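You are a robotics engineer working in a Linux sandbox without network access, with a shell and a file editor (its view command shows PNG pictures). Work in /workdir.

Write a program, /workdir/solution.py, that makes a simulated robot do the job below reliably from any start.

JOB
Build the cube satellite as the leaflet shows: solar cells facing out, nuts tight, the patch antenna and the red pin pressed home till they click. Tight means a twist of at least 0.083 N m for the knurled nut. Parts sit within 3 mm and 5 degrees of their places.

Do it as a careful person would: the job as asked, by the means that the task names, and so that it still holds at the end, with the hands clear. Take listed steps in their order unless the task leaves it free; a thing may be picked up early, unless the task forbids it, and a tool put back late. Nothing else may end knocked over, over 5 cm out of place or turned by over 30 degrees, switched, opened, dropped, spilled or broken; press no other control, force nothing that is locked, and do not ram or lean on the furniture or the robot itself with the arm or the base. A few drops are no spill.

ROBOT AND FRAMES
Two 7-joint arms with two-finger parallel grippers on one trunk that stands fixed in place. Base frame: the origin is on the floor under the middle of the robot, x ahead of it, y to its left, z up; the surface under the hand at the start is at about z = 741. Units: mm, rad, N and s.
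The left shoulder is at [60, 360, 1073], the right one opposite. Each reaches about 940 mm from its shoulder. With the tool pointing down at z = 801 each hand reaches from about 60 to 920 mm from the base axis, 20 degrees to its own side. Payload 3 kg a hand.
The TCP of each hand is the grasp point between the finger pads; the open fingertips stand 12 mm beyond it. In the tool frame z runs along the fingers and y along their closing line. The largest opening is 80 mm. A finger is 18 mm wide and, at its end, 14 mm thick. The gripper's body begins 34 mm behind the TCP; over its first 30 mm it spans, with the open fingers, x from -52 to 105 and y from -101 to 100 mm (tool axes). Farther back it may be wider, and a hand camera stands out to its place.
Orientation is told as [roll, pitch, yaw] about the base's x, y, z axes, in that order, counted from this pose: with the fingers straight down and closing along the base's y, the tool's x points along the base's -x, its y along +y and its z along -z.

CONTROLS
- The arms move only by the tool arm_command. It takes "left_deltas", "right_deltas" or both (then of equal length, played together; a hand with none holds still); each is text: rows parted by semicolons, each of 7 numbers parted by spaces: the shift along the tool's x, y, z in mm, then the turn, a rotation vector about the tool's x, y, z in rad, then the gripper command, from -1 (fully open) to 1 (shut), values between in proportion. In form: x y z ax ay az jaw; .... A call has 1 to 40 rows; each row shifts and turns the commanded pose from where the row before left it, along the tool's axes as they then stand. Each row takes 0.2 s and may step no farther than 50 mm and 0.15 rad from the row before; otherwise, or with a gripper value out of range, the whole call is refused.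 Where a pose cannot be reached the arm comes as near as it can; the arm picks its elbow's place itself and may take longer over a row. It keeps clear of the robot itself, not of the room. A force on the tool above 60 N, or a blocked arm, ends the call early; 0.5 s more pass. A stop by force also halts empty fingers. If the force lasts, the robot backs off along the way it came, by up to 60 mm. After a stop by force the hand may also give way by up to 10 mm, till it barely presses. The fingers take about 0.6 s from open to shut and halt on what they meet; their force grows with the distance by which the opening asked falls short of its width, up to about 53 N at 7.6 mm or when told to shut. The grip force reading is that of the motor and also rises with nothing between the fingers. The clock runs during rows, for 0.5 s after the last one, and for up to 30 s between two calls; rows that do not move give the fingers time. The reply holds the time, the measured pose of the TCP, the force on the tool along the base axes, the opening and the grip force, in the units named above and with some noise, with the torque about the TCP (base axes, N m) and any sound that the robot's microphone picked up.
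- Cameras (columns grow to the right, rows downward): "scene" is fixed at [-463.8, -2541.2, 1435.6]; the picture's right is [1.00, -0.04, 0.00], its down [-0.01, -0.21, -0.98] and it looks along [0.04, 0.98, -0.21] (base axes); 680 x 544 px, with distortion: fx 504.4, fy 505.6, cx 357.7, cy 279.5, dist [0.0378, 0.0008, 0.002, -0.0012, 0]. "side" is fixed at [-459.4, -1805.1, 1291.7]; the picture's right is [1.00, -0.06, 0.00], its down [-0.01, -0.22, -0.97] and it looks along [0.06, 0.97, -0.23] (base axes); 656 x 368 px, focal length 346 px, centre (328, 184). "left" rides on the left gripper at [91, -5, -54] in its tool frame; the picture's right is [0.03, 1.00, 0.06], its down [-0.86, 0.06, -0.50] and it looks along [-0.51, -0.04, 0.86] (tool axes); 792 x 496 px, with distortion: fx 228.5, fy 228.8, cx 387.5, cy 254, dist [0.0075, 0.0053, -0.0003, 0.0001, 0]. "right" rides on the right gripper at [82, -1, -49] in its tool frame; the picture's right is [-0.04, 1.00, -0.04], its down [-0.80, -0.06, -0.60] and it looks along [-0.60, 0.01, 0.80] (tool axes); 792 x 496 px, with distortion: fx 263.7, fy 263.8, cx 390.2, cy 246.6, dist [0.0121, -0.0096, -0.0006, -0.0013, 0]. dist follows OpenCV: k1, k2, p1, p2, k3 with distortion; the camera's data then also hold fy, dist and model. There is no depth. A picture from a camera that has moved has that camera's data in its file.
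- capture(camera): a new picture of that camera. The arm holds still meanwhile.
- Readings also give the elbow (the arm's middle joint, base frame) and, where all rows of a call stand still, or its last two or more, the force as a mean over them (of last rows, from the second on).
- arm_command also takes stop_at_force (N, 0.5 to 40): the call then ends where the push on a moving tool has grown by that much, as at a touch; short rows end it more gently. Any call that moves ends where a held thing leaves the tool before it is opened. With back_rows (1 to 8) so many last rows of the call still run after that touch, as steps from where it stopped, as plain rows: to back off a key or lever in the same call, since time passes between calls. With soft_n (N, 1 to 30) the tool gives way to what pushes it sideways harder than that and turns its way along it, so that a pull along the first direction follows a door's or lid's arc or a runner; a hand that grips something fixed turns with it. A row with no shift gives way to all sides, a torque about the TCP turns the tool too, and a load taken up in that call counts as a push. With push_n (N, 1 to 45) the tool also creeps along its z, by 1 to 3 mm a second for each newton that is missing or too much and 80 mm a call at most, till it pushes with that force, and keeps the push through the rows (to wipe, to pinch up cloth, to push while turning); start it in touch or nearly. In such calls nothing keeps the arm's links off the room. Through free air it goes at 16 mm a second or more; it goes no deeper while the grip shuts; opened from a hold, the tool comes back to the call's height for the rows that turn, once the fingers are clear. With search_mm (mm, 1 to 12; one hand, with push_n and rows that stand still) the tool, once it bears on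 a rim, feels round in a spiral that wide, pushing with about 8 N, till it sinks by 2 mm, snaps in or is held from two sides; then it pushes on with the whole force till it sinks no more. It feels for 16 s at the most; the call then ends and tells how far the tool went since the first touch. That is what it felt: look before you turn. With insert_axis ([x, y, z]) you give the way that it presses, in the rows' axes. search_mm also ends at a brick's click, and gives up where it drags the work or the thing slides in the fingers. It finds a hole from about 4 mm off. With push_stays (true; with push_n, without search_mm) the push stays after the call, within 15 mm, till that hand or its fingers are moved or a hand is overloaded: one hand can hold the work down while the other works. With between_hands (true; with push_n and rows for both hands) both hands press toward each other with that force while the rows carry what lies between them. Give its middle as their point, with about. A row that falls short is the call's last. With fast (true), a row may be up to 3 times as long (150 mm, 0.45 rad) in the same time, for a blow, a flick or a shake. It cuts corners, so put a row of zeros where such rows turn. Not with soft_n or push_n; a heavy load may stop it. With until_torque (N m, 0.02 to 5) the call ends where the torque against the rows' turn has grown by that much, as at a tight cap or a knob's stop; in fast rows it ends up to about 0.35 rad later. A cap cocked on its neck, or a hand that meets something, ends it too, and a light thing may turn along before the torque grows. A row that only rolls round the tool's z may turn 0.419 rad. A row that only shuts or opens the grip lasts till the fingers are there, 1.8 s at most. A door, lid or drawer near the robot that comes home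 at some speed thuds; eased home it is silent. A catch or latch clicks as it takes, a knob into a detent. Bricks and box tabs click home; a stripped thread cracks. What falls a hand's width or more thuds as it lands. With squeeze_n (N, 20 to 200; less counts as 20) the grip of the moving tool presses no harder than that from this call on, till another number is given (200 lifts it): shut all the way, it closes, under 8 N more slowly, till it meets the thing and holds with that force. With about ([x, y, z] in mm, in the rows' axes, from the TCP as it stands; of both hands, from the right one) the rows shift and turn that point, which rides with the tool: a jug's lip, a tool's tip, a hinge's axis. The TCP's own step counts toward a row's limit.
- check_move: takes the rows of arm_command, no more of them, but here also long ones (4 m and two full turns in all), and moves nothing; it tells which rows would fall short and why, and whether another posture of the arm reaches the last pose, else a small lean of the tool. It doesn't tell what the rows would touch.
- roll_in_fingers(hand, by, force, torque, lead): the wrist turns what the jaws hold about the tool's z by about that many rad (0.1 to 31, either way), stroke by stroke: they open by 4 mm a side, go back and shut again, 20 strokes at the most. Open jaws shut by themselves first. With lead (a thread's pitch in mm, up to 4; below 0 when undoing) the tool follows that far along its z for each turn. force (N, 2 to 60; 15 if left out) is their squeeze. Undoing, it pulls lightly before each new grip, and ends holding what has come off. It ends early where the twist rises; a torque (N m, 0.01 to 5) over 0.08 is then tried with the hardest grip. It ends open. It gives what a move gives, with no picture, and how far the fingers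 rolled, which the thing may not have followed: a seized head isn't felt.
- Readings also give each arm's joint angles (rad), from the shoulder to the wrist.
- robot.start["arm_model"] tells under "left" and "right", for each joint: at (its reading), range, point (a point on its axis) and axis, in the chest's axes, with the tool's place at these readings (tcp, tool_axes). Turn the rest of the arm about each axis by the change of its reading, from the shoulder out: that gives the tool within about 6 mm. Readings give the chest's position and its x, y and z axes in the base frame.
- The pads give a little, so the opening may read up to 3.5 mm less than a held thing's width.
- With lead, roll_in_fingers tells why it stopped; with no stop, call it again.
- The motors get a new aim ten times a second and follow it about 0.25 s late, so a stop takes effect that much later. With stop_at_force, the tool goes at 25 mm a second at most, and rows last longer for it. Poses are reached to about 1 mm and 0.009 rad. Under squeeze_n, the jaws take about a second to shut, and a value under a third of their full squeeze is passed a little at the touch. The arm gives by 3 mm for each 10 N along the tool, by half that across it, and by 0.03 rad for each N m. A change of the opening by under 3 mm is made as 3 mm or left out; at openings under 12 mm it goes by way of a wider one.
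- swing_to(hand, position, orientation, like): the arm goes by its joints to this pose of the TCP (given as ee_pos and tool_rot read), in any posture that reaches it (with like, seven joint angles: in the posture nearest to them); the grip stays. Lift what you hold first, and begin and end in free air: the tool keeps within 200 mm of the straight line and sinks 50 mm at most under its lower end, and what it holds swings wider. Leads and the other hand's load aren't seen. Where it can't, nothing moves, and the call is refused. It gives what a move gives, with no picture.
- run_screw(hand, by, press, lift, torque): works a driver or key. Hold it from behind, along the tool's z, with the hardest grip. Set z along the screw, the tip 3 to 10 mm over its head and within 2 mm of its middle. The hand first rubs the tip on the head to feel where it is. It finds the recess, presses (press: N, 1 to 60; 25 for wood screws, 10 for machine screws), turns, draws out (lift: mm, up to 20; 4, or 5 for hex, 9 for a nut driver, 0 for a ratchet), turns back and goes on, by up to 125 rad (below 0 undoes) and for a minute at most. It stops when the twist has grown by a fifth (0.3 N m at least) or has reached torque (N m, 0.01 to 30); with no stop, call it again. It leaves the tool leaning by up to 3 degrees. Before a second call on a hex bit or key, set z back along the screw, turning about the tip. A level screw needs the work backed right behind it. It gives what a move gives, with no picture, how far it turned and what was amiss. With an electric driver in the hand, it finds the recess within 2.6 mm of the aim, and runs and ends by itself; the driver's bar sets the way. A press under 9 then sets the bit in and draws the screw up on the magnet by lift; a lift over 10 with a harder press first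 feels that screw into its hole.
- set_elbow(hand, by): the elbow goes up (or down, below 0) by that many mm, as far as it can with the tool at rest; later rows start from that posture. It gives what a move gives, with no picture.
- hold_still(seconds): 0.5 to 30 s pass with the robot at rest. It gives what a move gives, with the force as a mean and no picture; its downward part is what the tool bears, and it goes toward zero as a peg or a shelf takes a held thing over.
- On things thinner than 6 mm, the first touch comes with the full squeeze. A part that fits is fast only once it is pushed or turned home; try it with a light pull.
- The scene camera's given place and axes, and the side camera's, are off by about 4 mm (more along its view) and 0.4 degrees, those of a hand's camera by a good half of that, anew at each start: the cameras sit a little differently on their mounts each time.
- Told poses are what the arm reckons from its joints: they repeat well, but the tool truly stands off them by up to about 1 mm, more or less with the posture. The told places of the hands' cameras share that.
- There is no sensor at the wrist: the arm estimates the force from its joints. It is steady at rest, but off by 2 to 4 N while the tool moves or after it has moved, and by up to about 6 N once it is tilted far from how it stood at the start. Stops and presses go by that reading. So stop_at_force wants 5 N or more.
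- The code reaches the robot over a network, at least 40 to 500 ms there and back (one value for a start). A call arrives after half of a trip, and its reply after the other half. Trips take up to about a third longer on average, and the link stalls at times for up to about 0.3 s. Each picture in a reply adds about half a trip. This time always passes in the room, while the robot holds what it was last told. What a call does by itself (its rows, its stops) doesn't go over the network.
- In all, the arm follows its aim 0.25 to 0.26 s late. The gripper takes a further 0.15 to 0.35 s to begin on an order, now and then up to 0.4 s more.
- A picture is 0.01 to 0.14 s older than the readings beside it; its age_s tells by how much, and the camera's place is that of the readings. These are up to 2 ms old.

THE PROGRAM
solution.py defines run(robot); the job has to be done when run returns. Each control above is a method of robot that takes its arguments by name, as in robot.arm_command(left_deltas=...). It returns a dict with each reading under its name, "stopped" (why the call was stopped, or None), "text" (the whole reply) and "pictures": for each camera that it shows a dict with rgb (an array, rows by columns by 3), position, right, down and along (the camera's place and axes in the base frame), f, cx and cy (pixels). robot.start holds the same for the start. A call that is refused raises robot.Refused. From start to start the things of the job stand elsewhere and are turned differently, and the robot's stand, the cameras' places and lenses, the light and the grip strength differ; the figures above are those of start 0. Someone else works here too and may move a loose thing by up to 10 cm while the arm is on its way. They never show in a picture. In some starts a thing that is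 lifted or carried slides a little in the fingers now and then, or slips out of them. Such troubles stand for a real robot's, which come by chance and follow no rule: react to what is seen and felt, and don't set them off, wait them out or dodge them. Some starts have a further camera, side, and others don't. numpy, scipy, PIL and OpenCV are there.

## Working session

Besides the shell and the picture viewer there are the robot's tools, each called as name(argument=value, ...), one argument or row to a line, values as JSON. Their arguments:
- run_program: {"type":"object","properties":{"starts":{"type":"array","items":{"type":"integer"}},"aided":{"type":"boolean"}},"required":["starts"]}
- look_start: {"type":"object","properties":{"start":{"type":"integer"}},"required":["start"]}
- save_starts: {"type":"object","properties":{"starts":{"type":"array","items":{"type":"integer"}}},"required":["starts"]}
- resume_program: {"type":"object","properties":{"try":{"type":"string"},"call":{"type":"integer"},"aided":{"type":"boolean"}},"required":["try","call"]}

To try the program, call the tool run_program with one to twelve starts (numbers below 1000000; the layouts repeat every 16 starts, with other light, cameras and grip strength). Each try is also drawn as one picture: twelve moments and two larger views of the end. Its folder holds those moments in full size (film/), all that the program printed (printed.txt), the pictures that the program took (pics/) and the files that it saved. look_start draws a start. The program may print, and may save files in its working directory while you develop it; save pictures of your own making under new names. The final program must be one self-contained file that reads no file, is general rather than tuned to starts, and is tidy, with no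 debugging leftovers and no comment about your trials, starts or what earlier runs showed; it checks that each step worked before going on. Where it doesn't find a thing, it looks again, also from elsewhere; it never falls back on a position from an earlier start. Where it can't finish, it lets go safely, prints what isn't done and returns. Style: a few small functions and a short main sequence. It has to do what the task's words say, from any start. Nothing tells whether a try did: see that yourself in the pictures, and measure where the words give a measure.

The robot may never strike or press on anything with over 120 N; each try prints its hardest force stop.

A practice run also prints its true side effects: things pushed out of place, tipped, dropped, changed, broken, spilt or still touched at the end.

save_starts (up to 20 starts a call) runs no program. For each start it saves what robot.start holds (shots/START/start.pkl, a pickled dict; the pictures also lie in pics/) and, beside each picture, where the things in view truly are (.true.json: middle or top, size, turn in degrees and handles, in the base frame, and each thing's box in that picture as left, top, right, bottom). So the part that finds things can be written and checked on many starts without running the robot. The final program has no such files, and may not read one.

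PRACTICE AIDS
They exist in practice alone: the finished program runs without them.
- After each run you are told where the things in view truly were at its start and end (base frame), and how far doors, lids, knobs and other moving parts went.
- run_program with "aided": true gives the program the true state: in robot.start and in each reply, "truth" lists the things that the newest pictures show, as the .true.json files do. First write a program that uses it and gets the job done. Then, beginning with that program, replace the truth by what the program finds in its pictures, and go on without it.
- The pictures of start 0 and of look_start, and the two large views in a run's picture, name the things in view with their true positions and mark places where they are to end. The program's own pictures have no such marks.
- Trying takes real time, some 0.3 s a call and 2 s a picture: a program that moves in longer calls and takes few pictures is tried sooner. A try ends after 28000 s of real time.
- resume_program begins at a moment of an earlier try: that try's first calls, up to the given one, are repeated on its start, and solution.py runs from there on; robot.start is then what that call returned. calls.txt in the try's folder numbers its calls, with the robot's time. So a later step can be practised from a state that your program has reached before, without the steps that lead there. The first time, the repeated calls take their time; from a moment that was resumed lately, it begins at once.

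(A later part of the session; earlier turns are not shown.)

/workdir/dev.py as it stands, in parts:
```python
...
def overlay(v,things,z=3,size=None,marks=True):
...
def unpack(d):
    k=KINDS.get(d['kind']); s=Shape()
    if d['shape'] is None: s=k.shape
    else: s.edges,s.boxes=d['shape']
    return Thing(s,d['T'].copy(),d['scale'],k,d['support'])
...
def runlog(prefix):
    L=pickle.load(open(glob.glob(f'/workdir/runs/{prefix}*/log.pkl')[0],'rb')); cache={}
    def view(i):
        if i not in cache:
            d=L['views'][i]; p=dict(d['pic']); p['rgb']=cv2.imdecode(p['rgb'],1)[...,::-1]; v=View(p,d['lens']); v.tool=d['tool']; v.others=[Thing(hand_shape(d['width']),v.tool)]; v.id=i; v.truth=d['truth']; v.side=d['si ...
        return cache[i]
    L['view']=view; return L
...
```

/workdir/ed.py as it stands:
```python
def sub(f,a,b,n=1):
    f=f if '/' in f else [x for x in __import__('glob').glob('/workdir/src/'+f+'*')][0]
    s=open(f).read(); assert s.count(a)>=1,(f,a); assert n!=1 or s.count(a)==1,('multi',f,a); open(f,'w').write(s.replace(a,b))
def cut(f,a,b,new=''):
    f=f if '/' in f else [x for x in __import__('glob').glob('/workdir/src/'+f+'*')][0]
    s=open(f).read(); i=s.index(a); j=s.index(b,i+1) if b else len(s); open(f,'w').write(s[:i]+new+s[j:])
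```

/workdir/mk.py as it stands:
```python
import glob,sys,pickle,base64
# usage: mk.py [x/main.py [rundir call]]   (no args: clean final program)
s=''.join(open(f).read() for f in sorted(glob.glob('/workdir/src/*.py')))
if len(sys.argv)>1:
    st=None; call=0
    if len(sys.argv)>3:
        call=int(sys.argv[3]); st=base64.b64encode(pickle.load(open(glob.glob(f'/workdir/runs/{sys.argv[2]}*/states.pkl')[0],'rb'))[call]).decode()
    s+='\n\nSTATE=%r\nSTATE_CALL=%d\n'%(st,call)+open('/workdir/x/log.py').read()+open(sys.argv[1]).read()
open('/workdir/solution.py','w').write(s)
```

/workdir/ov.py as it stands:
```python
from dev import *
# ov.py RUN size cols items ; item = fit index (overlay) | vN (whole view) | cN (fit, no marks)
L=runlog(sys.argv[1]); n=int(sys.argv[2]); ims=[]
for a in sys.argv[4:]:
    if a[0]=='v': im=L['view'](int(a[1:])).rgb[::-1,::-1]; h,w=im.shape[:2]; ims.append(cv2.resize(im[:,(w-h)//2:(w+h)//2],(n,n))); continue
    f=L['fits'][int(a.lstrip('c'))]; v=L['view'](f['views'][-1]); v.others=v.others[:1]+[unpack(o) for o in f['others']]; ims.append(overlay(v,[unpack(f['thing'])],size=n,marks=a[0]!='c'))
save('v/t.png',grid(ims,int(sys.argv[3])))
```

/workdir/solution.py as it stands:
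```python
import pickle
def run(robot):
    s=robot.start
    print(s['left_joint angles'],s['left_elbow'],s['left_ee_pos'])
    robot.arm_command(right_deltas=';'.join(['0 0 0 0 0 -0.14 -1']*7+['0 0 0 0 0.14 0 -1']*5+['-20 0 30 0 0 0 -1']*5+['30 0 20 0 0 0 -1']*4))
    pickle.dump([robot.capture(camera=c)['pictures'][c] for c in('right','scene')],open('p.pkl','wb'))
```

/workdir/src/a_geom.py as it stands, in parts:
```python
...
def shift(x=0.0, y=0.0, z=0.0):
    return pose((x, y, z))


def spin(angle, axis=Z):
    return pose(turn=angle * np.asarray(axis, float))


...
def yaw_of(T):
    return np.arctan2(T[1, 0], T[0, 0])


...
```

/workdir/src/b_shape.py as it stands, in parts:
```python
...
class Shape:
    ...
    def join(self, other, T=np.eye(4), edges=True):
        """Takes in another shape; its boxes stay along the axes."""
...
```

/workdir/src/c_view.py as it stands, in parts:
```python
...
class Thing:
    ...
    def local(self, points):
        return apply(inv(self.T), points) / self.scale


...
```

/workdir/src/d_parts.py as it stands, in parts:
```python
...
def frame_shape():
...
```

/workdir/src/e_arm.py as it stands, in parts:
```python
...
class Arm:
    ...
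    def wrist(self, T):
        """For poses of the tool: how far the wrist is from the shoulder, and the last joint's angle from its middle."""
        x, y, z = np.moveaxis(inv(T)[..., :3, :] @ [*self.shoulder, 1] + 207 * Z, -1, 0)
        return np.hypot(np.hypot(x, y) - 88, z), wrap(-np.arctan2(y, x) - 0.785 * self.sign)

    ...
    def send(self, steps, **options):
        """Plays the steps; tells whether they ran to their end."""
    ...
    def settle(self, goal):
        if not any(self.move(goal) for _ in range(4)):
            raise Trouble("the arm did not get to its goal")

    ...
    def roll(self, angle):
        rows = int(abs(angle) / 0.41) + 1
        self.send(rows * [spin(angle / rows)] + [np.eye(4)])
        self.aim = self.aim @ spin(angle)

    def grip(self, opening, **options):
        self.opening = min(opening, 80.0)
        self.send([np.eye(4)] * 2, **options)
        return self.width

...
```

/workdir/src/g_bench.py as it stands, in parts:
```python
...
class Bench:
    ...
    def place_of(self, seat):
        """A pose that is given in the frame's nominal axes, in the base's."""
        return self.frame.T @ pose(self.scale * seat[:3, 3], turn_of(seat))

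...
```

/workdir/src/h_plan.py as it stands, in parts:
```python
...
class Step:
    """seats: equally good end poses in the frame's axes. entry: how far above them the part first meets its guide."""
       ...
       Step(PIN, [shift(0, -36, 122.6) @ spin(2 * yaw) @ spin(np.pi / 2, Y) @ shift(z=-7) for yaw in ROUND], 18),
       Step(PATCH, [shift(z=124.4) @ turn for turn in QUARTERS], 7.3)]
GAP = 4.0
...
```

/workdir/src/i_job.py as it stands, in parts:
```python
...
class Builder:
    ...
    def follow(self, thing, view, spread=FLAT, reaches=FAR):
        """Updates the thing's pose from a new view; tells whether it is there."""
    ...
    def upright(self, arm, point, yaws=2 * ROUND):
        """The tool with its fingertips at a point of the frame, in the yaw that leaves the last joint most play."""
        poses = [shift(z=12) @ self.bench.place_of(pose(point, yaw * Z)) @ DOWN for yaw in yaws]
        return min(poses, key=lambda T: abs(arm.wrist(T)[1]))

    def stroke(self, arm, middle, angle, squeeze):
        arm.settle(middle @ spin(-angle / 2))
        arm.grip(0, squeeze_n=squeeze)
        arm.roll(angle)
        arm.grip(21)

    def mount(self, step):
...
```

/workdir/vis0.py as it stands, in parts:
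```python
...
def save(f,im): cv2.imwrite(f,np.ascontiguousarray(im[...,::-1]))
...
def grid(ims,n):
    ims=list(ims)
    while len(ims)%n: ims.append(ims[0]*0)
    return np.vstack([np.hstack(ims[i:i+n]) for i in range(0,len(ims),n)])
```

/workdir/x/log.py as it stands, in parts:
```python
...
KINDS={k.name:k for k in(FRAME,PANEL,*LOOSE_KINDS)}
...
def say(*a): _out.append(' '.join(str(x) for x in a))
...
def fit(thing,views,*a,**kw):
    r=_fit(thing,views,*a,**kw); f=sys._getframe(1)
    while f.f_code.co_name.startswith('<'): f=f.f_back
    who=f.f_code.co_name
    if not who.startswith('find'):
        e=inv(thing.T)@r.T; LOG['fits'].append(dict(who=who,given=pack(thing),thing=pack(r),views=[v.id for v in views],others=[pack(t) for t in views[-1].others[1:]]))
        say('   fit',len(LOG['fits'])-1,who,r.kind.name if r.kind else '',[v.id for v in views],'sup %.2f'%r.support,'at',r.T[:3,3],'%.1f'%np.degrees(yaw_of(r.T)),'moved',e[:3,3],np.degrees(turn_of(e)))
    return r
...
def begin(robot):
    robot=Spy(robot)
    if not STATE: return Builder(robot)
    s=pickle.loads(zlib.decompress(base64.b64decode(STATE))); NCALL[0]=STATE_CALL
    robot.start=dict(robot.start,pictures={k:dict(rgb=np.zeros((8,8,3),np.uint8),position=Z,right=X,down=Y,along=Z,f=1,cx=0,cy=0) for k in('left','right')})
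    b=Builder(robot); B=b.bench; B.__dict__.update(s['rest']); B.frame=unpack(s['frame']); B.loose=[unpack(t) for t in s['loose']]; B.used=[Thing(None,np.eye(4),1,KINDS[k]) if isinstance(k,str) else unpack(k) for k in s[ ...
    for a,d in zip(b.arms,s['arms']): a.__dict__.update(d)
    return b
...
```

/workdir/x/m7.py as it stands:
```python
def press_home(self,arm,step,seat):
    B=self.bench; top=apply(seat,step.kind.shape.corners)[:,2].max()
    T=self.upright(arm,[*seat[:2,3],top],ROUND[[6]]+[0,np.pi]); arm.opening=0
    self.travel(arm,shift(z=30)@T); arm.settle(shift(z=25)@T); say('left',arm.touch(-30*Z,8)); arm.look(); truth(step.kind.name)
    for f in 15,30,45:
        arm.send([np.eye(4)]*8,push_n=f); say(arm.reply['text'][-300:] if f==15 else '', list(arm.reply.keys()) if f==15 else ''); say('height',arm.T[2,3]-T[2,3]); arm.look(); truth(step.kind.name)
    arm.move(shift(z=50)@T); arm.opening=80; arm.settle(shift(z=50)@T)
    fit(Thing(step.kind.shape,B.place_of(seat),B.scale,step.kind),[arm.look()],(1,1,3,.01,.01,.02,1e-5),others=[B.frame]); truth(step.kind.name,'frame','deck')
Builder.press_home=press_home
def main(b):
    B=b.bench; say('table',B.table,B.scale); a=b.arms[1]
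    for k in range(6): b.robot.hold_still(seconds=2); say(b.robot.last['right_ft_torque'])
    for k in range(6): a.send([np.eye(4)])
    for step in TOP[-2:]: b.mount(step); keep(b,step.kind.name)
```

```bash
cd /workdir && sed -i '/for k in range(6)/d' x/m7.py && sed -i 's/for step in TOP\[-2:\]: b.mount(step); keep(b,step.kind.name)/for step in TOP[-2:]:\n        try: b.mount(step); keep(b,step.kind.name)\n        except Trouble as e: say("TROUBLE",e)/' x/m7.py && python3 mk.py x/m7.py 013 202
```

```text
(no output)
```

resume_program(
  try="013_start22",
  call=202,
  aided=true,
)

```text
start 22: the program ran to its end; ended at 540 s after 27 calls; force stops 0; side effects: none; picture: runs/022_start22/film.png
truly, at the start (base frame, mm): satellite frame middle [688.0, 39.0, 809.0], turned -88.0 degrees; battery board middle [886.0, 323.0, 767.0], turned -74.0 degrees; spacer bar middle [830.0, -350.0, 767.0], turned 102.0 degrees; spacer bar middle [809.0, -387.0, 767.0], turned 66.0 degrees; computer board middle [889.0, 186.0, 767.0], turned -55.0 degrees; spacer bar middle [782.0, -433.0, 767.0], turned -88.0 degrees; spacer bar middle [805.0, -471.0, 767.0], turned -55.0 degrees; radio board middle [747.0, 202.0, 761.0], turned -33.0 degrees; antenna deck middle [764.0, 367.0, 776.0], turned -2.0 degrees; solar panel middle [715.0, -170.0, 798.0], turned -94.0 degrees; solar panel middle [747.0, -172.0, 798.0], turned -94.0 degrees; solar panel middle [780.0, -174.0, 798.0], turned -94.0 degrees; solar panel middle [812.0, -177.0, 798.0], turned -94.0 degrees; knurled nut middle [762.0, -332.0, 762.0], turned -23.0 degrees; knurled nut middle [750.0, -363.0, 762.0], turned 69.0 degrees; knurled nut middle [737.0, -391.0, 762.0], turned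 107.0 degrees
truly, at the end (base frame, mm): satellite frame middle [688.0, 39.0, 809.0], turned -87.0 degrees; antenna deck middle [688.0, 39.0, 850.0], turned -87.0 degrees; solar panel middle [645.0, 38.0, 809.0], turned -87.0 degrees; solar panel middle [691.0, -4.0, 809.0], turned 3.0 degrees; solar panel middle [687.0, 83.0, 809.0], turned -177.0 degrees; knurled nut middle [762.0, -332.0, 762.0], turned -23.0 degrees; knurled nut middle [750.0, -363.0, 762.0], turned 69.0 degrees; knurled nut middle [737.0, -391.0, 762.0], turned 107.0 degrees; knurled nut middle [728.0, -440.0, 762.0], turned -114.0 degrees; patch antenna middle [688.0, 39.0, 873.0], turned -87.0 degrees; safety pin middle [851.0, -29.0, 756.0], turned -90.0 degrees; panel rack middle [740.0, -172.0, 761.0], turned -94.0 degrees; pink kit tray middle [826.0, 269.0, 756.0], turned -97.0 degrees; leaflet middle [1081.0, 58.0, 874.0], turned -88.0 degrees
nd t.shape is t.kind.shape else(t.shape.edges,t.shape.boxes))
                                                                                                                                                                     ^^^^^^^^^^^^^
AttributeError: 'NoneType' object has no attribute 'edges'
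```

```bash
cd /workdir && cat runs/022*/log.txt | tr -s ' ' | cut -c1-260 | head -90
```

```text
table 750.1018169985089 0.9259778741587824
TROUBLE there is no way to bring the red pin to a better place
#203 l arm_ [ 420.8 480.3 1079.8] F [-0.4 -0.8 0.5] Tz -0.02 w 80.0 0.0 
#204 r arm_ [ 678.4 -374.9 814. ] F [-1.4 -0.1 1.3] Tz -0.13 w 52.7 0.0 
#205 view 0 right
 fit 0 follow patch antenna [0] sup 0.81 at [ 677.83 -373.71 754.14] 74.8 moved [0.24 0.03 0.1 ] [ 0. -0. -0.66]
 fit 1 follow patch antenna [0] sup 0.81 at [ 677.83 -373.71 754.14] 74.8 moved [0.24 0.03 0.1 ] [ 0. -0. -0.66]
#206 r arm_ [ 677.3 -373.9 794. ] F [-1.3 -0.2 2.1] Tz -0.02 w 30.7 0.0 
#207 r arm_ {'stop_at_force': 10} [ 677.6 -373.9 769.2] F [ 0.1 -0.3 1.5] Tz -0.06 w 30.7 0.0 
#208 r arm_ {'squeeze_n': 200} [ 677.6 -373.8 769.2] F [ 0. -0.3 1.4] Tz -0.06 w 22.5 64.3 
#209 r arm_ [688.9 39.3 907.1] F [0.6 0.1 1.2] Tz -0.1 w 22.5 63.8 
#210 view 1 right
 fit 2 inspect patch antenna [1] sup 0.75 at [688.73 39.11 891.88] -87.6 moved [-0.11 0.07 0.11] [-0. -0.01 0. ]
 fit 3 follow frame [1] sup 0.40 at [687.99 38.54 750.1 ] -87.3 moved [ 0.39 -0.19 0. ] [ 0. -0. 0.23]
 fit 4 follow frame [1] sup 0.51 at [689.09 37.84 750.1 ] -87.5 moved [1.14 0.88 0. ] [-0. 0. -0.02]
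#211 r arm_ [688.6 38.5 891.1] F [ 0.9 -0.3 1.8] Tz 0.05 w 22.5 64.2 
#212 r arm_ {'stop_at_force': 12} [689. 38.4 882.5] F [0.6 1.4 2.2] Tz 0.1 w 22.5 64.2 heard: snap | stopped in row 2 (right hand): FORCE
#213 r arm_ [689. 38.4 882.5] F [0.6 1.4 1.9] Tz 0.11 w 31.5 0.1 
#214 r arm_ [689. 38.2 933.5] F [-0.5 1. 0.1] Tz -0.08 w 31.5 0.0 
#215 r arm_ [689. 38.2 933.2] F [-0.4 1. 0.1] Tz -0.08 w 80.0 0.1 
#216 view 2 right
 fit 5 mount patch antenna [2] sup 0.72 at [688.82 38.1 867.35] -87.4 moved [-0.26 -0.26 2.06] [ 0.06 -0.06 0.16]
#217 r arm_ [688.8 38.3 917.3] F [0.8 1.7 1.6] Tz 0.08 w 0.0 48.6 
#218 r arm_ [689.8 38.2 913.4] F [0.3 1. 0.3] Tz -0.08 w 0.0 48.7 
#219 r arm_ {'stop_at_force': 8} [689.8 38.1 890.9] F [ 0.9 -0.6 1.2] Tz 0.05 w 0.0 48.8 stopped in row 2 (right hand): FORCE
left 7.618905653621596
#220 view 3 right
 true patch antenna [688.0, 39.0, 873.0] -87.0 0 [867.0, 878.0]
#221 r arm_ {'push_n': 15} [690.1 38.3 890.8] F [-4.7 -3.4 14.9] Tz 0.06 w 0.0 49.1 
r_force: 49.1
right_joint angles: [0.956, 0.915, -0.579, 1.281, 0.511, 1.091, 0.279]
right_elbow: [266.0, -147.1, 1210.9]
right joints allow a turn about the tool's z of: [1.92, -4.363]
chest position: [-0.5, -0.2, 1072.9]
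chest axes: [[1.0, 0.0, 0.0004], [0.0, 1.0, 0.0001], [-0.0004, -0.0001, 1.0]] ['stopped', 'text', 'time_s', 'left_ee_pos', 'left_tool_rot', 'left_wrist_force', 'left_mean force', 'left_ft_torque', 'left_gripper_width', 'left_finger_force', 'left_joint angles',
height 2.579995744142934
#222 view 4 right
 true patch antenna [689.0, 39.0, 873.0] -87.0 0 [867.0, 878.0]
#223 r arm_ {'push_n': 30} [690.3 38.5 890.8] F [-9.8 -6.8 30. ] Tz 0.06 w 0.0 48.8 
 
height 2.579995744142934
#224 view 5 right
 true patch antenna [689.0, 39.0, 873.0] -87.0 0 [867.0, 878.0]
#225 r arm_ {'push_n': 45} [690.5 38.7 890.7] F [-12.2 -7.2 44.7] Tz 0.05 w 0.0 48.2 
 
height 2.479995744143025
#226 view 6 right
 true patch antenna [689.0, 40.0, 873.0] -87.0 0 [867.0, 878.0]
#227 r arm_ [689.5 37.9 911.9] F [-0.3 1.2 0.2] Tz -0.1 w 0.0 49.1 
#228 r arm_ [689.2 38.2 938.5] F [1.1 0.3 0.2] Tz -0.07 w 80.0 0.1 
#229 view 7 right
 fit 6 press_home patch antenna [7] sup 0.70 at [688.69 38.73 866.97] -87.6 moved [-0.9 -0.36 1.68] [ 0.03 -0.06 -0.03]
 true satellite frame [688.0, 39.0, 809.0] -87.0 0 [749.0, 868.0]
 true antenna deck [688.0, 39.0, 850.0] -87.0 0 [827.0, 873.0]
 true patch antenna [688.0, 39.0, 873.0] -87.0 0 [867.0, 878.0]
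lib.compress(pickle.dumps(dict(label=label,frame=pack(B.frame),loose=[pack(t) for t in B.loose],used=[pack(t) for t in B.used],rest=d,own={k:v for k,v in b.__dict__.items() if k not in('robot','bench','arms')},arms=[{k:getattr(a,k) for k in('lens','aim','mount
 ~~~~^^^
 File "solution.py", line 1334, in pack
 def pack(t): return dict(kind=t.kind.name if t.kind else None,T=t.T.copy(),scale=t.scale,support=t.support,shape=None if t.kind and t.shape is t.kind.shape else(t.shape.edges,t.shape.boxes))
 ^^^^^^^^^^^^^
AttributeError: 'NoneType' object has no attribute 'edges'
```

```bash
cd /workdir && python3 - <<'EOF'
from ed import *
sub('h_','Step(PATCH, [shift(z=124.4) @ turn for turn in QUARTERS], 7.3)','Step(PATCH, [shift(z=126.3) @ turn for turn in QUARTERS], 5.4)')
sub('/workdir/x/log.py','Thing(None,np.eye(4),1,KINDS[k])','Thing(KINDS[k].shape,np.eye(4),1,KINDS[k])')
EOF
cat > x/m6.py <<'EOF'
def yaw(*a):
    t=[t for t in TRUTH[0] if 'nut' in t['name'] and t['centre'][2]>790]; f=[t for t in TRUTH[0] if 'frame' in t['name']]
    say('   nut',*a,[((x['yaw']-f[0]['yaw'])%360,x['foot_top_z']) for x in t],'frame',[(x['centre'],x['yaw']) for x in f],'t',A.reply['time_s'],'real %.0f'%(_time.time()-_T0))
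def screw_on(b,a,seat):
    global A
    A=a; B=b.bench; a.grip(21); a.load=None; a.settle(shift(z=1)@a.T); say([k for k in a.reply if not k.startswith('left')])
    def look():
        v=a.look(); b.follow(B.frame,v,STANDING); fit(Thing(NUT.shape,B.place_of(shift(z=2)@seat),B.scale,NUT),[v],(.2,.2,3,1e-4,1e-4,1e-4,1e-5),FAR[1:])
    look(); yaw()
    for k in range(8):
        M=b.upright(a,seat[:3,3]+13.5*Z); a.roll(a.wrist(M)[1]-2.4-a.wrist(a.aim)[1]); b.stroke(a,M,4.8,20); look(); yaw()
    rad=np.arctan2(*seat[1::-1,3])
    for sq,tq in [(20,.15),(20,.2),(20,.25),(20,.3),(35,.2),(35,.25),(35,.3),(35,.35),(35,.4),(35,.5),(35,.3),(35,.25),(35,.2)]:
        M=b.upright(a,seat[:3,3]+9.2*Z,[rad,rad+np.pi]); a.roll(a.wrist(M)[1]-.5-a.wrist(a.aim)[1]); a.settle(M@spin(-.5)); a.grip(0,squeeze_n=sq)
        T0=a.T; a.send([spin(.05)]*12,until_torque=tq); a.aim=a.T; t1=a.reply[a.side+'_ft_torque'][2]; a.grip(21); a.look(); yaw(sq,tq,'turned %.2f'%yaw_of(inv(T0)@a.T),'held %.2f'%(t1-a.reply[a.side+'_ft_torque'][2]))
Builder.screw_on=screw_on
def main(b): b.mount(TOP[1])
EOF
python3 mk.py x/m6.py 013 202
```

```text
(no output)
```

resume_program(
  try="013_start22",
  call=202,
  aided=true,
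)

```text
start 22: the program ran to its end; ended at 771 s after 144 calls; force stops 0; side effects: none; picture: runs/023_start22/film.png
truly, at the start (base frame, mm): satellite frame middle [688.0, 39.0, 809.0], turned -88.0 degrees; battery board middle [886.0, 323.0, 767.0], turned -74.0 degrees; spacer bar middle [830.0, -350.0, 767.0], turned 102.0 degrees; spacer bar middle [809.0, -387.0, 767.0], turned 66.0 degrees; computer board middle [889.0, 186.0, 767.0], turned -55.0 degrees; spacer bar middle [782.0, -433.0, 767.0], turned -88.0 degrees; spacer bar middle [805.0, -471.0, 767.0], turned -55.0 degrees; radio board middle [747.0, 202.0, 761.0], turned -33.0 degrees; antenna deck middle [764.0, 367.0, 776.0], turned -2.0 degrees; solar panel middle [715.0, -170.0, 798.0], turned -94.0 degrees; solar panel middle [747.0, -172.0, 798.0], turned -94.0 degrees; solar panel middle [780.0, -174.0, 798.0], turned -94.0 degrees; solar panel middle [812.0, -177.0, 798.0], turned -94.0 degrees; knurled nut middle [762.0, -332.0, 762.0], turned -23.0 degrees; knurled nut middle [750.0, -363.0, 762.0], turned 69.0 degrees; knurled nut middle [737.0, -391.0, 762.0], turned 107.0 degrees
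truly, at the end (base frame, mm): satellite frame middle [664.0, 51.0, 809.0], turned -128.0 degrees; antenna deck middle [663.0, 52.0, 850.0], turned -128.0 degrees; solar panel middle [629.0, 78.0, 809.0], turned -128.0 degrees; solar panel middle [637.0, 17.0, 809.0], turned -38.0 degrees; solar panel middle [698.0, 25.0, 809.0], turned 52.0 degrees; solar panel middle [690.0, 86.0, 809.0], turned 142.0 degrees; knurled nut middle [762.0, -332.0, 762.0], turned -23.0 degrees; knurled nut middle [750.0, -363.0, 762.0], turned 69.0 degrees; knurled nut middle [737.0, -391.0, 762.0], turned 107.0 degrees; knurled nut middle [704.0, 58.0, 863.0], turned -22.0 degrees; patch antenna middle [678.0, -373.0, 759.0], turned 75.0 degrees; safety pin middle [851.0, -29.0, 756.0], turned -90.0 degrees; panel rack middle [740.0, -172.0, 761.0], turned -94.0 degrees; pink kit tray middle [826.0, 269.0, 756.0], turned -97.0 degrees; leaflet middle [1081.0, 58.0, 874.0], turned -88.0 degrees
```

```bash
cd /workdir && grep -v "view\|^#" runs/023*/log.txt | tr -s ' ' | cut -c1-330 | head -90; grep until runs/023*/log.txt | tr -s ' ' | cut -c1-260 | head -3
```

```text
 fit 0 follow knurled nut [0] sup 0.73 at [ 727.74 -440.95 753.97] 0.0 moved [-0.17 -0.06 -0. ] [0. 0. 0.01]
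 fit 1 follow knurled nut [0] sup 0.73 at [ 727.74 -440.95 753.97] 0.0 moved [-0.17 -0.06 -0. ] [0. 0. 0.01]
 fit 2 inspect knurled nut [1] sup 0.60 at [713.57 70.53 889.27] -87.5 moved [ 0.11 -0.2 -0.05] [-0.01 -0.01 0. ]
 fit 3 follow frame [1] sup 0.62 at [688.32 38.12 750.1 ] -87.5 moved [0.83 0.12 0. ] [-0. -0. -0.03]
 fit 4 follow frame [1] sup 0.63 at [688.37 38.03 750.1 ] -87.5 moved [0.92 0.16 0. ] [-0. -0. -0.03]
['stopped', 'text', 'time_s', 'right_ee_pos', 'right_tool_rot', 'right_wrist_force', 'right_ft_torque', 'right_gripper_width', 'right_finger_force', 'right_joint angles', 'right_elbow', "right joints allow a turn about the tool's z of", 'chest position', 'chest axes', 'truth', 'pictures']
 fit 5 follow frame [2] sup 0.36 at [688.24 38. 750.1 ] -87.5 moved [ 0.03 -0.13 0. ] [-0. -0. 0.02]
 fit 6 follow frame [2] sup 0.32 at [688.76 38.07 750.1 ] -87.5 moved [-0.02 0.39 0. ] [-0. -0. 0.05]
 fit 7 look knurled nut [2] sup 0.57 at [714.78 69.78 859.33] -87.5 moved [-0.03 -0.03 2.55] [-0. -0. 0.]
 nut [(248.0, [859.0, 875.0])] frame [([688.0, 39.0, 809.0], -88.0)] t 516.3 real 29
 fit 8 follow frame [3] sup 0.37 at [687.83 37.62 750.1 ] -88.4 moved [ 0.39 -0.56 0. ] [ 0. 0. -0.88]
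 fit 9 follow frame [3] sup 0.51 at [687.08 37.24 750.1 ] -88.8 moved [ 0.74 -1.32 0. ] [ 0. -0. -1.2]
 fit 10 look knurled nut [3] sup 0.41 at [714.25 68.44 858.66] -88.8 moved [-0.04 0.06 1.88] [-0. -0. -0.]
 nut [(338.0, [858.0, 874.0])] frame [([687.0, 39.0, 809.0], -89.0)] t 529.4 real 58
 fit 11 follow frame [4] sup 0.42 at [686.5 36.41 750.1 ] -89.1 moved [ 0.82 -0.6 0. ] [-0. -0. -0.3]
 fit 12 follow frame [4] sup 0.50 at [686.33 36.29 750.1 ] -88.9 moved [ 0.93 -0.77 0. ] [-0. -0. -0.1]
 fit 13 look knurled nut [4] sup 0.57 at [713.61 67.5 857.92] -88.9 moved [-0.1 0.12 1.15] [-0. -0. -0.]
 nut [(63.0, [858.0, 874.0])] frame [([686.0, 38.0, 809.0], -89.0)] t 543.0 real 96
 fit 14 follow frame [5] sup 0.39 at [685.8 35.6 750.1] -89.1 moved [ 0.68 -0.54 -0. ] [-0. -0. -0.24]
 fit 15 follow frame [5] sup 0.51 at [685.5 35.33 750.1 ] -88.9 moved [ 0.94 -0.84 -0. ] [-0. -0. -0.1]
 fit 16 look knurled nut [5] sup 0.51 at [712.81 66.48 857.23] -88.9 moved [-0.08 0.1 0.45] [-0. -0. -0.]
 nut [(149.0, [857.0, 873.0])] frame [([685.0, 37.0, 809.0], -89.0)] t 556.5 real 132
 fit 17 follow frame [6] sup 0.25 at [685.41 35.55 750.1 ] -88.5 moved [-0.22 -0.09 0. ] [-0. -0. 0.49]
 fit 18 follow frame [6] sup 0.47 at [683.26 33.73 750.1 ] -89.5 moved [ 1.56 -2.27 -0. ] [ 0. -0. -0.53]
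 fit 19 look knurled nut [6] sup 0.39 at [710.81 64.58 857.12] -89.5 moved [-0.04 0.05 0.35] [-0. -0. 0.]
 nut [(237.0, [857.0, 873.0])] frame [([683.0, 36.0, 809.0], -89.0)] t 570.3 real 185
 fit 20 follow frame [7] sup 0.25 at [683.13 33.58 750.1 ] -89.3 moved [ 0.14 -0.13 -0. ] [-0. 0. 0.15]
 fit 21 follow frame [7] sup 0.50 at [682. 32.64 750.1 ] -89.5 moved [ 1.08 -1.27 -0. ] [ 0. -0. -0.06]
 fit 22 look knurled nut [7] sup 0.40 at [709.61 63.48 856.45] -89.5 moved [-0.07 0.08 -0.32] [-0. -0. 0.]
 nut [(323.0, [856.0, 872.0])] frame [([682.0, 34.0, 809.0], -89.0)] t 584.0 real 242
 fit 23 follow frame [8] sup 0.25 at [681.74 32.69 750.1 ] -89.4 moved [-0.05 -0.25 0. ] [ 0. -0. 0.16]
 fit 24 follow frame [8] sup 0.49 at [680.17 31.33 750.1 ] -90.4 moved [ 1.29 -1.84 -0. ] [ 0. -0. -0.91]
 fit 25 look knurled nut [8] sup 0.34 at [708.23 61.71 856.15] -90.4 moved [-0.04 0.05 -0.62] [-0. -0. 0.]
 nut [(55.0, [856.0, 872.0])] frame [([680.0, 33.0, 809.0], -91.0)] t 597.8 real 301
 fit 26 follow frame [9] sup 0.16 at [680.11 31.26 750.1 ] -90.6 moved [ 0.07 -0.05 -0. ] [ 0. 0. -0.13]
 fit 27 follow frame [9] sup 0.21 at [675.3 31.24 750.1 ] -90.9 moved [ 0.14 -4.87 0. ] [ 0. -0. -0.43]
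 fit 28 look knurled nut [9] sup 0.34 at [708.15 61.65 856.34] -90.4 moved [ 0.03 -0.03 -0.44] [0. 0. 0.]
 nut [(167.0, [855.0, 871.0])] frame [([675.0, 36.0, 809.0], -99.0)] t 612.0 real 359
 fit 29 follow frame [10] sup 0.14 at [680.24 31.36 750.1 ] -90.5 moved [-0.03 0.08 0. ] [ 0. -0. -0.02]
 fit 30 follow frame [10] sup 0.14 at [680.08 30.98 750.1 ] -90.4 moved [ 0.35 -0.09 -0. ] [0. 0. 0.09]
 fit 31 look knurled nut [10] sup 0.84 at [708.15 61.63 856.24] -90.4 moved [ 0.05 -0.03 -0.53] [-0. 0. 0.]
 nut [(137.0, [855.0, 871.0])] frame [([672.0, 42.0, 809.0], -109.0)] t 625.9 real 399
 nut 20 0.15 turned 0.33 held 0.01 [(137.0, [855.0, 871.0])] frame [([672.0, 42.0, 809.0], -109.0)] t 638.2 real 422
 nut 20 0.2 turned 0.34 held -0.02 [(136.0, [855.0, 871.0])] frame [([671.0, 42.0, 809.0], -109.0)] t 648.9 real 446
 nut 20 0.25 turned 0.59 held 0.00 [(134.0, [855.0, 871.0])] frame [([671.0, 42.0, 809.0], -109.0)] t 660.2 real 472
 nut 20 0.3 turned 0.60 held 0.01 [(132.0, [855.0, 871.0])] frame [([670.0, 41.0, 809.0], -109.0)] t 671.4 real 498
 nut 35 0.2 turned 0.06 held -0.03 [(129.0, [855.0, 871.0])] frame [([671.0, 42.0, 809.0], -110.0)] t 679.9 real 514
 nut 35 0.25 turned 0.60 held 0.08 [(123.0, [855.0, 871.0])] frame [([669.0, 43.0, 809.0], -111.0)] t 690.9 real 538
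 nut 35 0.3 turned 0.21 held 0.00 [(122.0, [855.0, 871.0])] frame [([670.0, 43.0, 809.0], -112.0)] t 700.5 real 557
 nut 35 0.35 turned 0.60 held 0.05 [(116.0, [855.0, 871.0])] frame [([669.0, 44.0, 809.0], -113.0)] t 712.2 real 584
 nut 35 0.4 turned 0.60 held 0.13 [(111.0, [855.0, 871.0])] frame [([666.0, 49.0, 809.0], -121.0)] t 724.3 real 612
 nut 35 0.5 turned 0.60 held 0.15 [(109.0, [855.0, 871.0])] frame [([666.0, 50.0, 809.0], -124.0)] t 734.5 real 634
 nut 35 0.3 turned 0.59 held 0.10 [(106.0, [855.0, 871.0])] frame [([664.0, 51.0, 809.0], -126.0)] t 746.2 real 671
 nut 35 0.25 turned 0.09 held -0.05 [(106.0, [855.0, 871.0])] frame [([665.0, 52.0, 809.0], -127.0)] t 756.1 real 694
 nut 35 0.2 turned 0.01 held 0.01 [(106.0, [855.0, 871.0])] frame [([666.0, 51.0, 809.0], -129.0)] t 764.2 real 722
 fit 32 mount knurled nut [24] sup 0.58 at [706.17 61.58 850.6 ] -90.4 moved [ 0.11 -2.01 -4.32] [ 0.16 0.05 -0. ]
#267 r arm_ {'until_torque': 0.15} [708.6 60.9 875.4] F [ 0.5 -2. 1.9] Tz -0.08 w 14.1 17.5 stopped in row 8 (right hand): the torque grew by the amount asked; the commanded pose is now the measured one
#273 r arm_ {'until_torque': 0.2} [708.4 61.5 875.4] F [-0.5 -0.4 0.1] Tz 0.02 w 14.1 17.3 stopped in row 8 (right hand): the torque grew by the amount asked; the commanded pose is now the measured one
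#279 r arm_ {'until_torque': 0.25} [708.1 61.5 875.1] F [ 0.4 -0.5 0.1] Tz -0.09 w 13.9 16.5 
```

```bash
cd /workdir && python3 ov.py 023 520 3 4 5 12 c7 c22 c31
```

```text
(no output)
```

View /workdir/v/t.png

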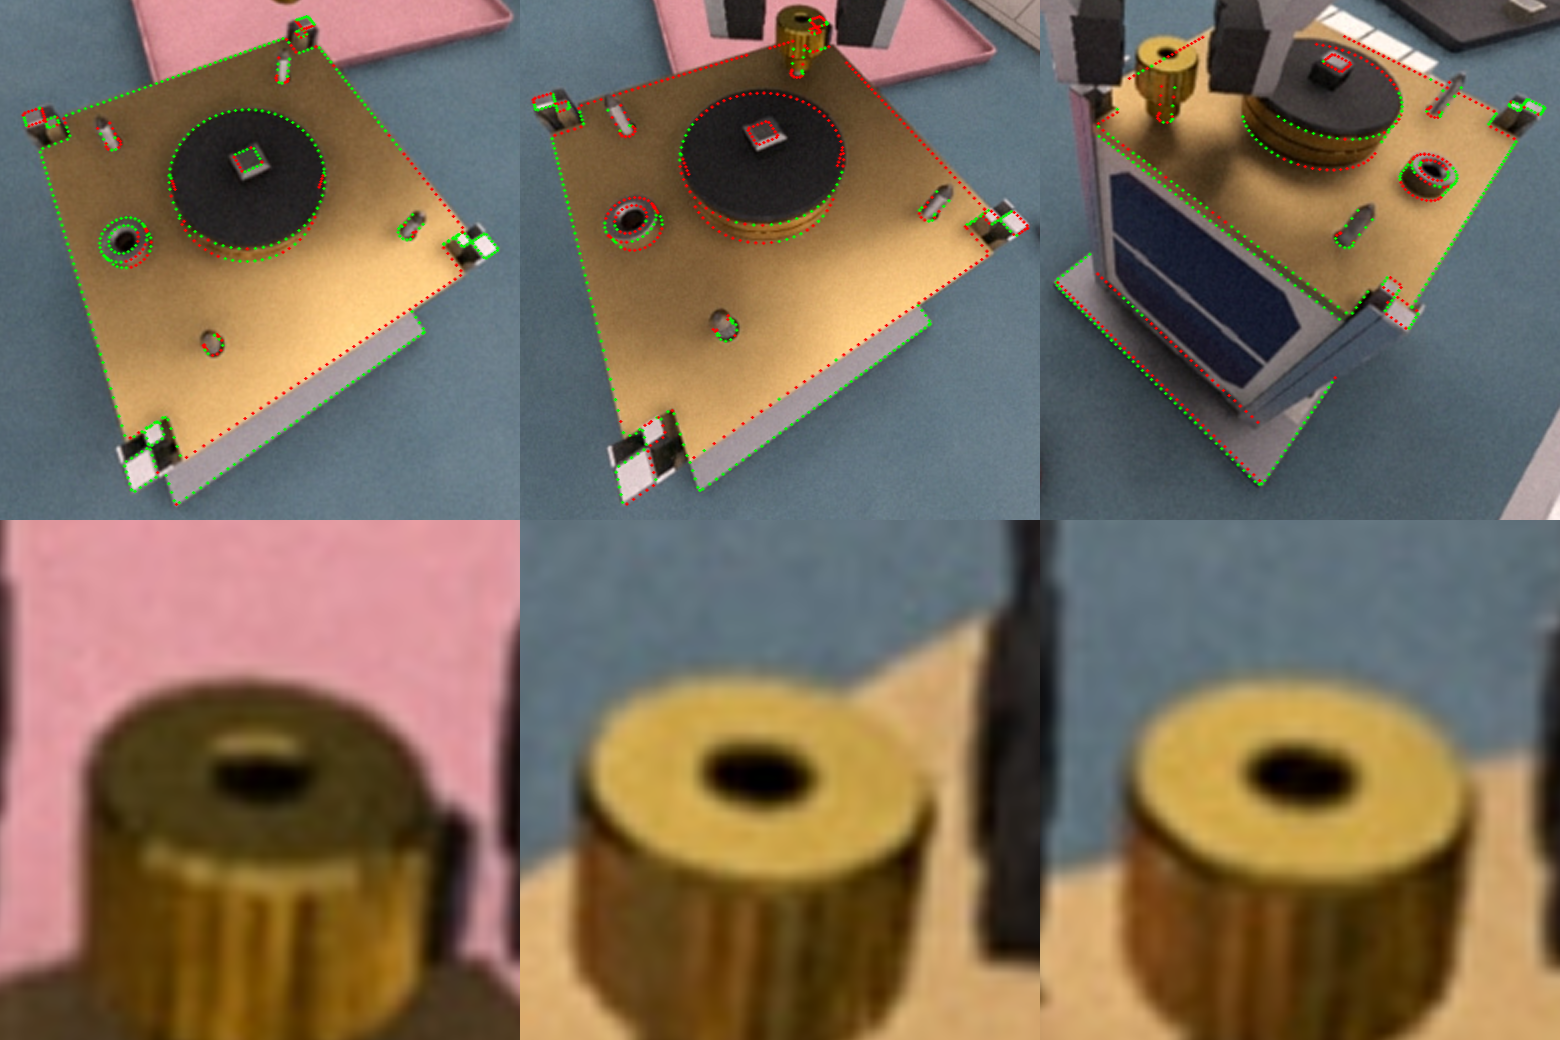

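```bash
cd /workdir && cat > d1.py <<'EOF'
from dev import *
L=runlog('023'); M=runlog('022'); F=unpack(L['fits'][4]['thing'])
print(len(F.shape.edges)); S=frame_shape()
for st in STACK+TOP[:1]: S.join(st.kind.shape,st.seats[0],edges=False)
for s in WALLS[0].seats: S.join(PANEL.shape,s,edges=False)
F2=replace(F,shape=S); ims=[]
for v in [M['view'](1),M['view'](2),M['view'](3),L['view'](1),L['view'](2),L['view'](3),L['view'](4)]:
    D=Thing(DECK.shape,F.T@shift(z=82.8*F.scale),F.scale,DECK)
    d=fit(D,[v],(3,3,3,1e-4,1e-4,.05,1e-5),FAR+NEAR,[F2]); f=fit(F2,[v],(3,3,3,1e-4,1e-4,.05,1e-5),FAR+NEAR)
    print('deck',d.T[:3,3],'%.1f %.2f'%(np.degrees(yaw_of(d.T)),d.support),'frame',f.T[:3,3],'%.1f %.2f'%(np.degrees(yaw_of(f.T)),f.support),f.local(d.T[:3,3]))
    ims.append(overlay(v,[d],size=500))
save('v/t.png',grid(ims[3:6],3))
EOF
python3 d1.py
```

```text
4952
deck [688.462  37.921 828.129] -87.6 0.73 frame [688.103  38.185 750.642] -87.4 0.54 [ 0.303  0.375 83.682]
deck [688.289  38.076 828.221] -87.5 0.74 frame [688.294  38.184 750.417] -87.4 0.67 [ 0.116 -0.01  84.024]
deck [688.539  38.476 827.941] -87.5 0.71 frame [688.082  38.522 750.64 ] -87.4 0.63 [ 0.072  0.491 83.48 ]
deck [688.493  37.654 827.54 ] -87.6 0.72 frame [688.129  37.931 750.116] -87.4 0.76 [ 0.317  0.379 83.613]
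deck [688.558  37.786 828.046] -87.6 0.68 frame [688.415  38.031 750.612] -87.5 0.58 [ 0.271  0.143 83.624]
deck [687.056  38.178 827.88 ] -89.2 0.73 frame [688.713  39.022 749.808] -87.3 0.44 [ 0.827 -1.83  84.313]
deck [686.589  37.287 828.038] -88.8 0.71 frame [686.909  36.751 750.009] -88.0 0.41 [-0.591 -0.325 84.266]
```

View /workdir/v/t.png

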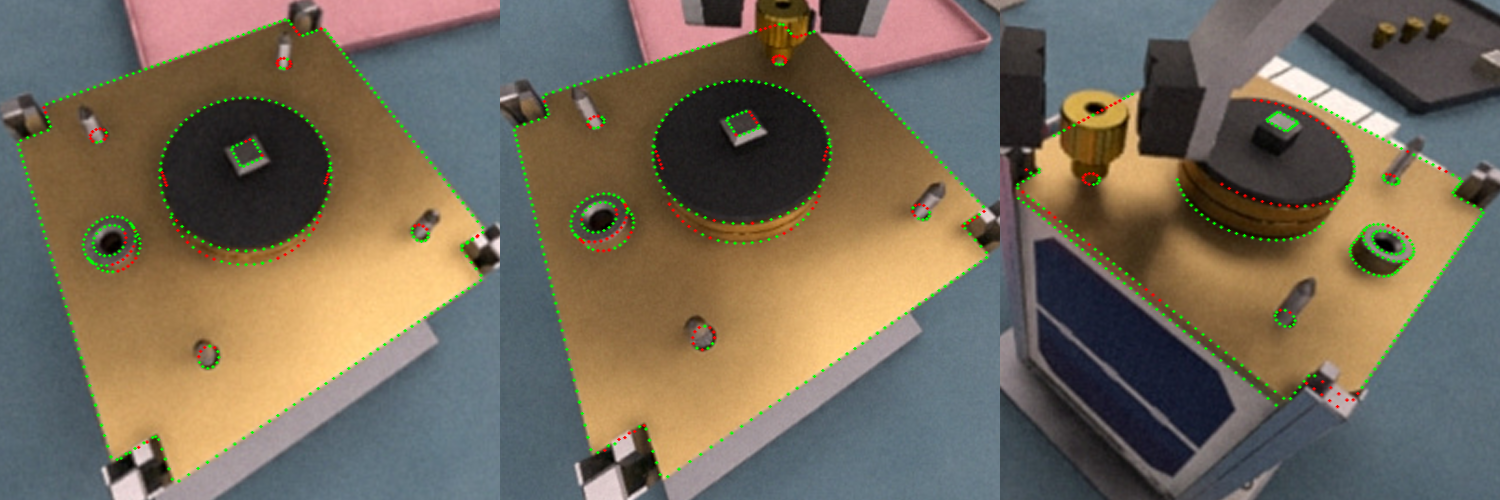

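```bash
cd /workdir && cat > d1.py <<'EOF'
from dev import *
L=runlog('013'); seen=set()
for f in L['fits']:
    if f['who']=='follow' and f['thing']['kind']=='frame' and f['views'][0] not in seen:
        seen.add(f['views'][0]); v=L['view'](f['views'][0]); v.others=v.others[:1]+[unpack(o) for o in f['others']]; F=unpack(f['thing'])
        a=fit(F,[v],STANDING,NEAR); b=fit(F,[v],(3,3,1,1e-4,1e-4,.05,1e-5),NEAR); c=fit(F,[v],(3,3,1,.004,.004,.05,1e-5),NEAR)
        print(v.side[0],*['%s %.2f |'%(t.at(125*Z).round(1),t.support) for t in(a,b,c)])
for f in L['fits']:
    if f['who']=='leave': print(f['thing']['kind'],(inv(f['given']['T'])@f['thing']['T'])[:3,3].round(1),'%.2f'%f['thing']['support'])
EOF
python3 d1.py
```

```text
l [687.8  39.1 865.8] 0.86 | [687.7  39.1 865.7] 0.86 | [687.8  39.1 865.8] 0.86 |
r [688.4  38.4 865.8] 0.71 | [688.4  38.4 865.9] 0.71 | [688.3  38.4 865.9] 0.71 |
r [687.9  38.7 865.8] 0.64 | [687.8  38.7 865.9] 0.64 | [687.8  38.7 865.9] 0.64 |
l [687.   39.1 865.8] 0.86 | [687.   39.2 865.8] 0.87 | [687.   39.2 865.7] 0.86 |
r [687.8  38.6 865.8] 0.66 | [687.8  38.6 865.9] 0.66 | [687.9  38.6 865.9] 0.65 |
r [687.7  39.  865.8] 0.66 | [687.8  39.  866.1] 0.66 | [687.8  39.  866.1] 0.66 |
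l [687.3  39.9 865.8] 0.69 | [687.4  39.9 865.5] 0.71 | [687.4  39.9 865.5] 0.70 |
r [687.9  38.7 865.8] 0.72 | [687.9  38.8 865.7] 0.73 | [687.9  38.7 865.7] 0.73 |
r [687.4  38.7 865.8] 0.68 | [687.4  38.7 865.9] 0.68 | [687.4  38.7 865.9] 0.68 |
r [687.7  38.5 865.8] 0.70 | [687.7  38.4 866. ] 0.70 | [687.8  38.4 866. ] 0.70 |
r [688.1  38.  865.8] 0.79 | [688.1  38.  865.8] 0.79 | [688.1  38.  865.8] 0.79 |
l [688.2  38.9 865.8] 0.68 | [688.2  38.9 865.6] 0.69 | [688.2  38.9 865.6] 0.69 |
battery board [ 0.3  0.5 -0.6] 0.78
spacer bar [-0.7 -0.1  1.1] 0.67
spacer bar [ 0.6 -0.6 -0.4] 0.78
computer board [-0.3  0.8  0.1] 0.79
spacer bar [-0.3  0.1  0.8] 0.71
spacer bar [-0.5  0.3  0.3] 0.68
radio board [ 0.4 -0.5  0.3] 0.83
solar panel [0.1 1.7 0.1] 0.48
solar panel [-0.   0.4  0.3] 0.51
solar panel [-0.  -1.3  0.5] 0.66
solar panel [ 0.  -0.1 -0.2] 0.60
antenna deck [-0.2  0.4  0.8] 0.82
```

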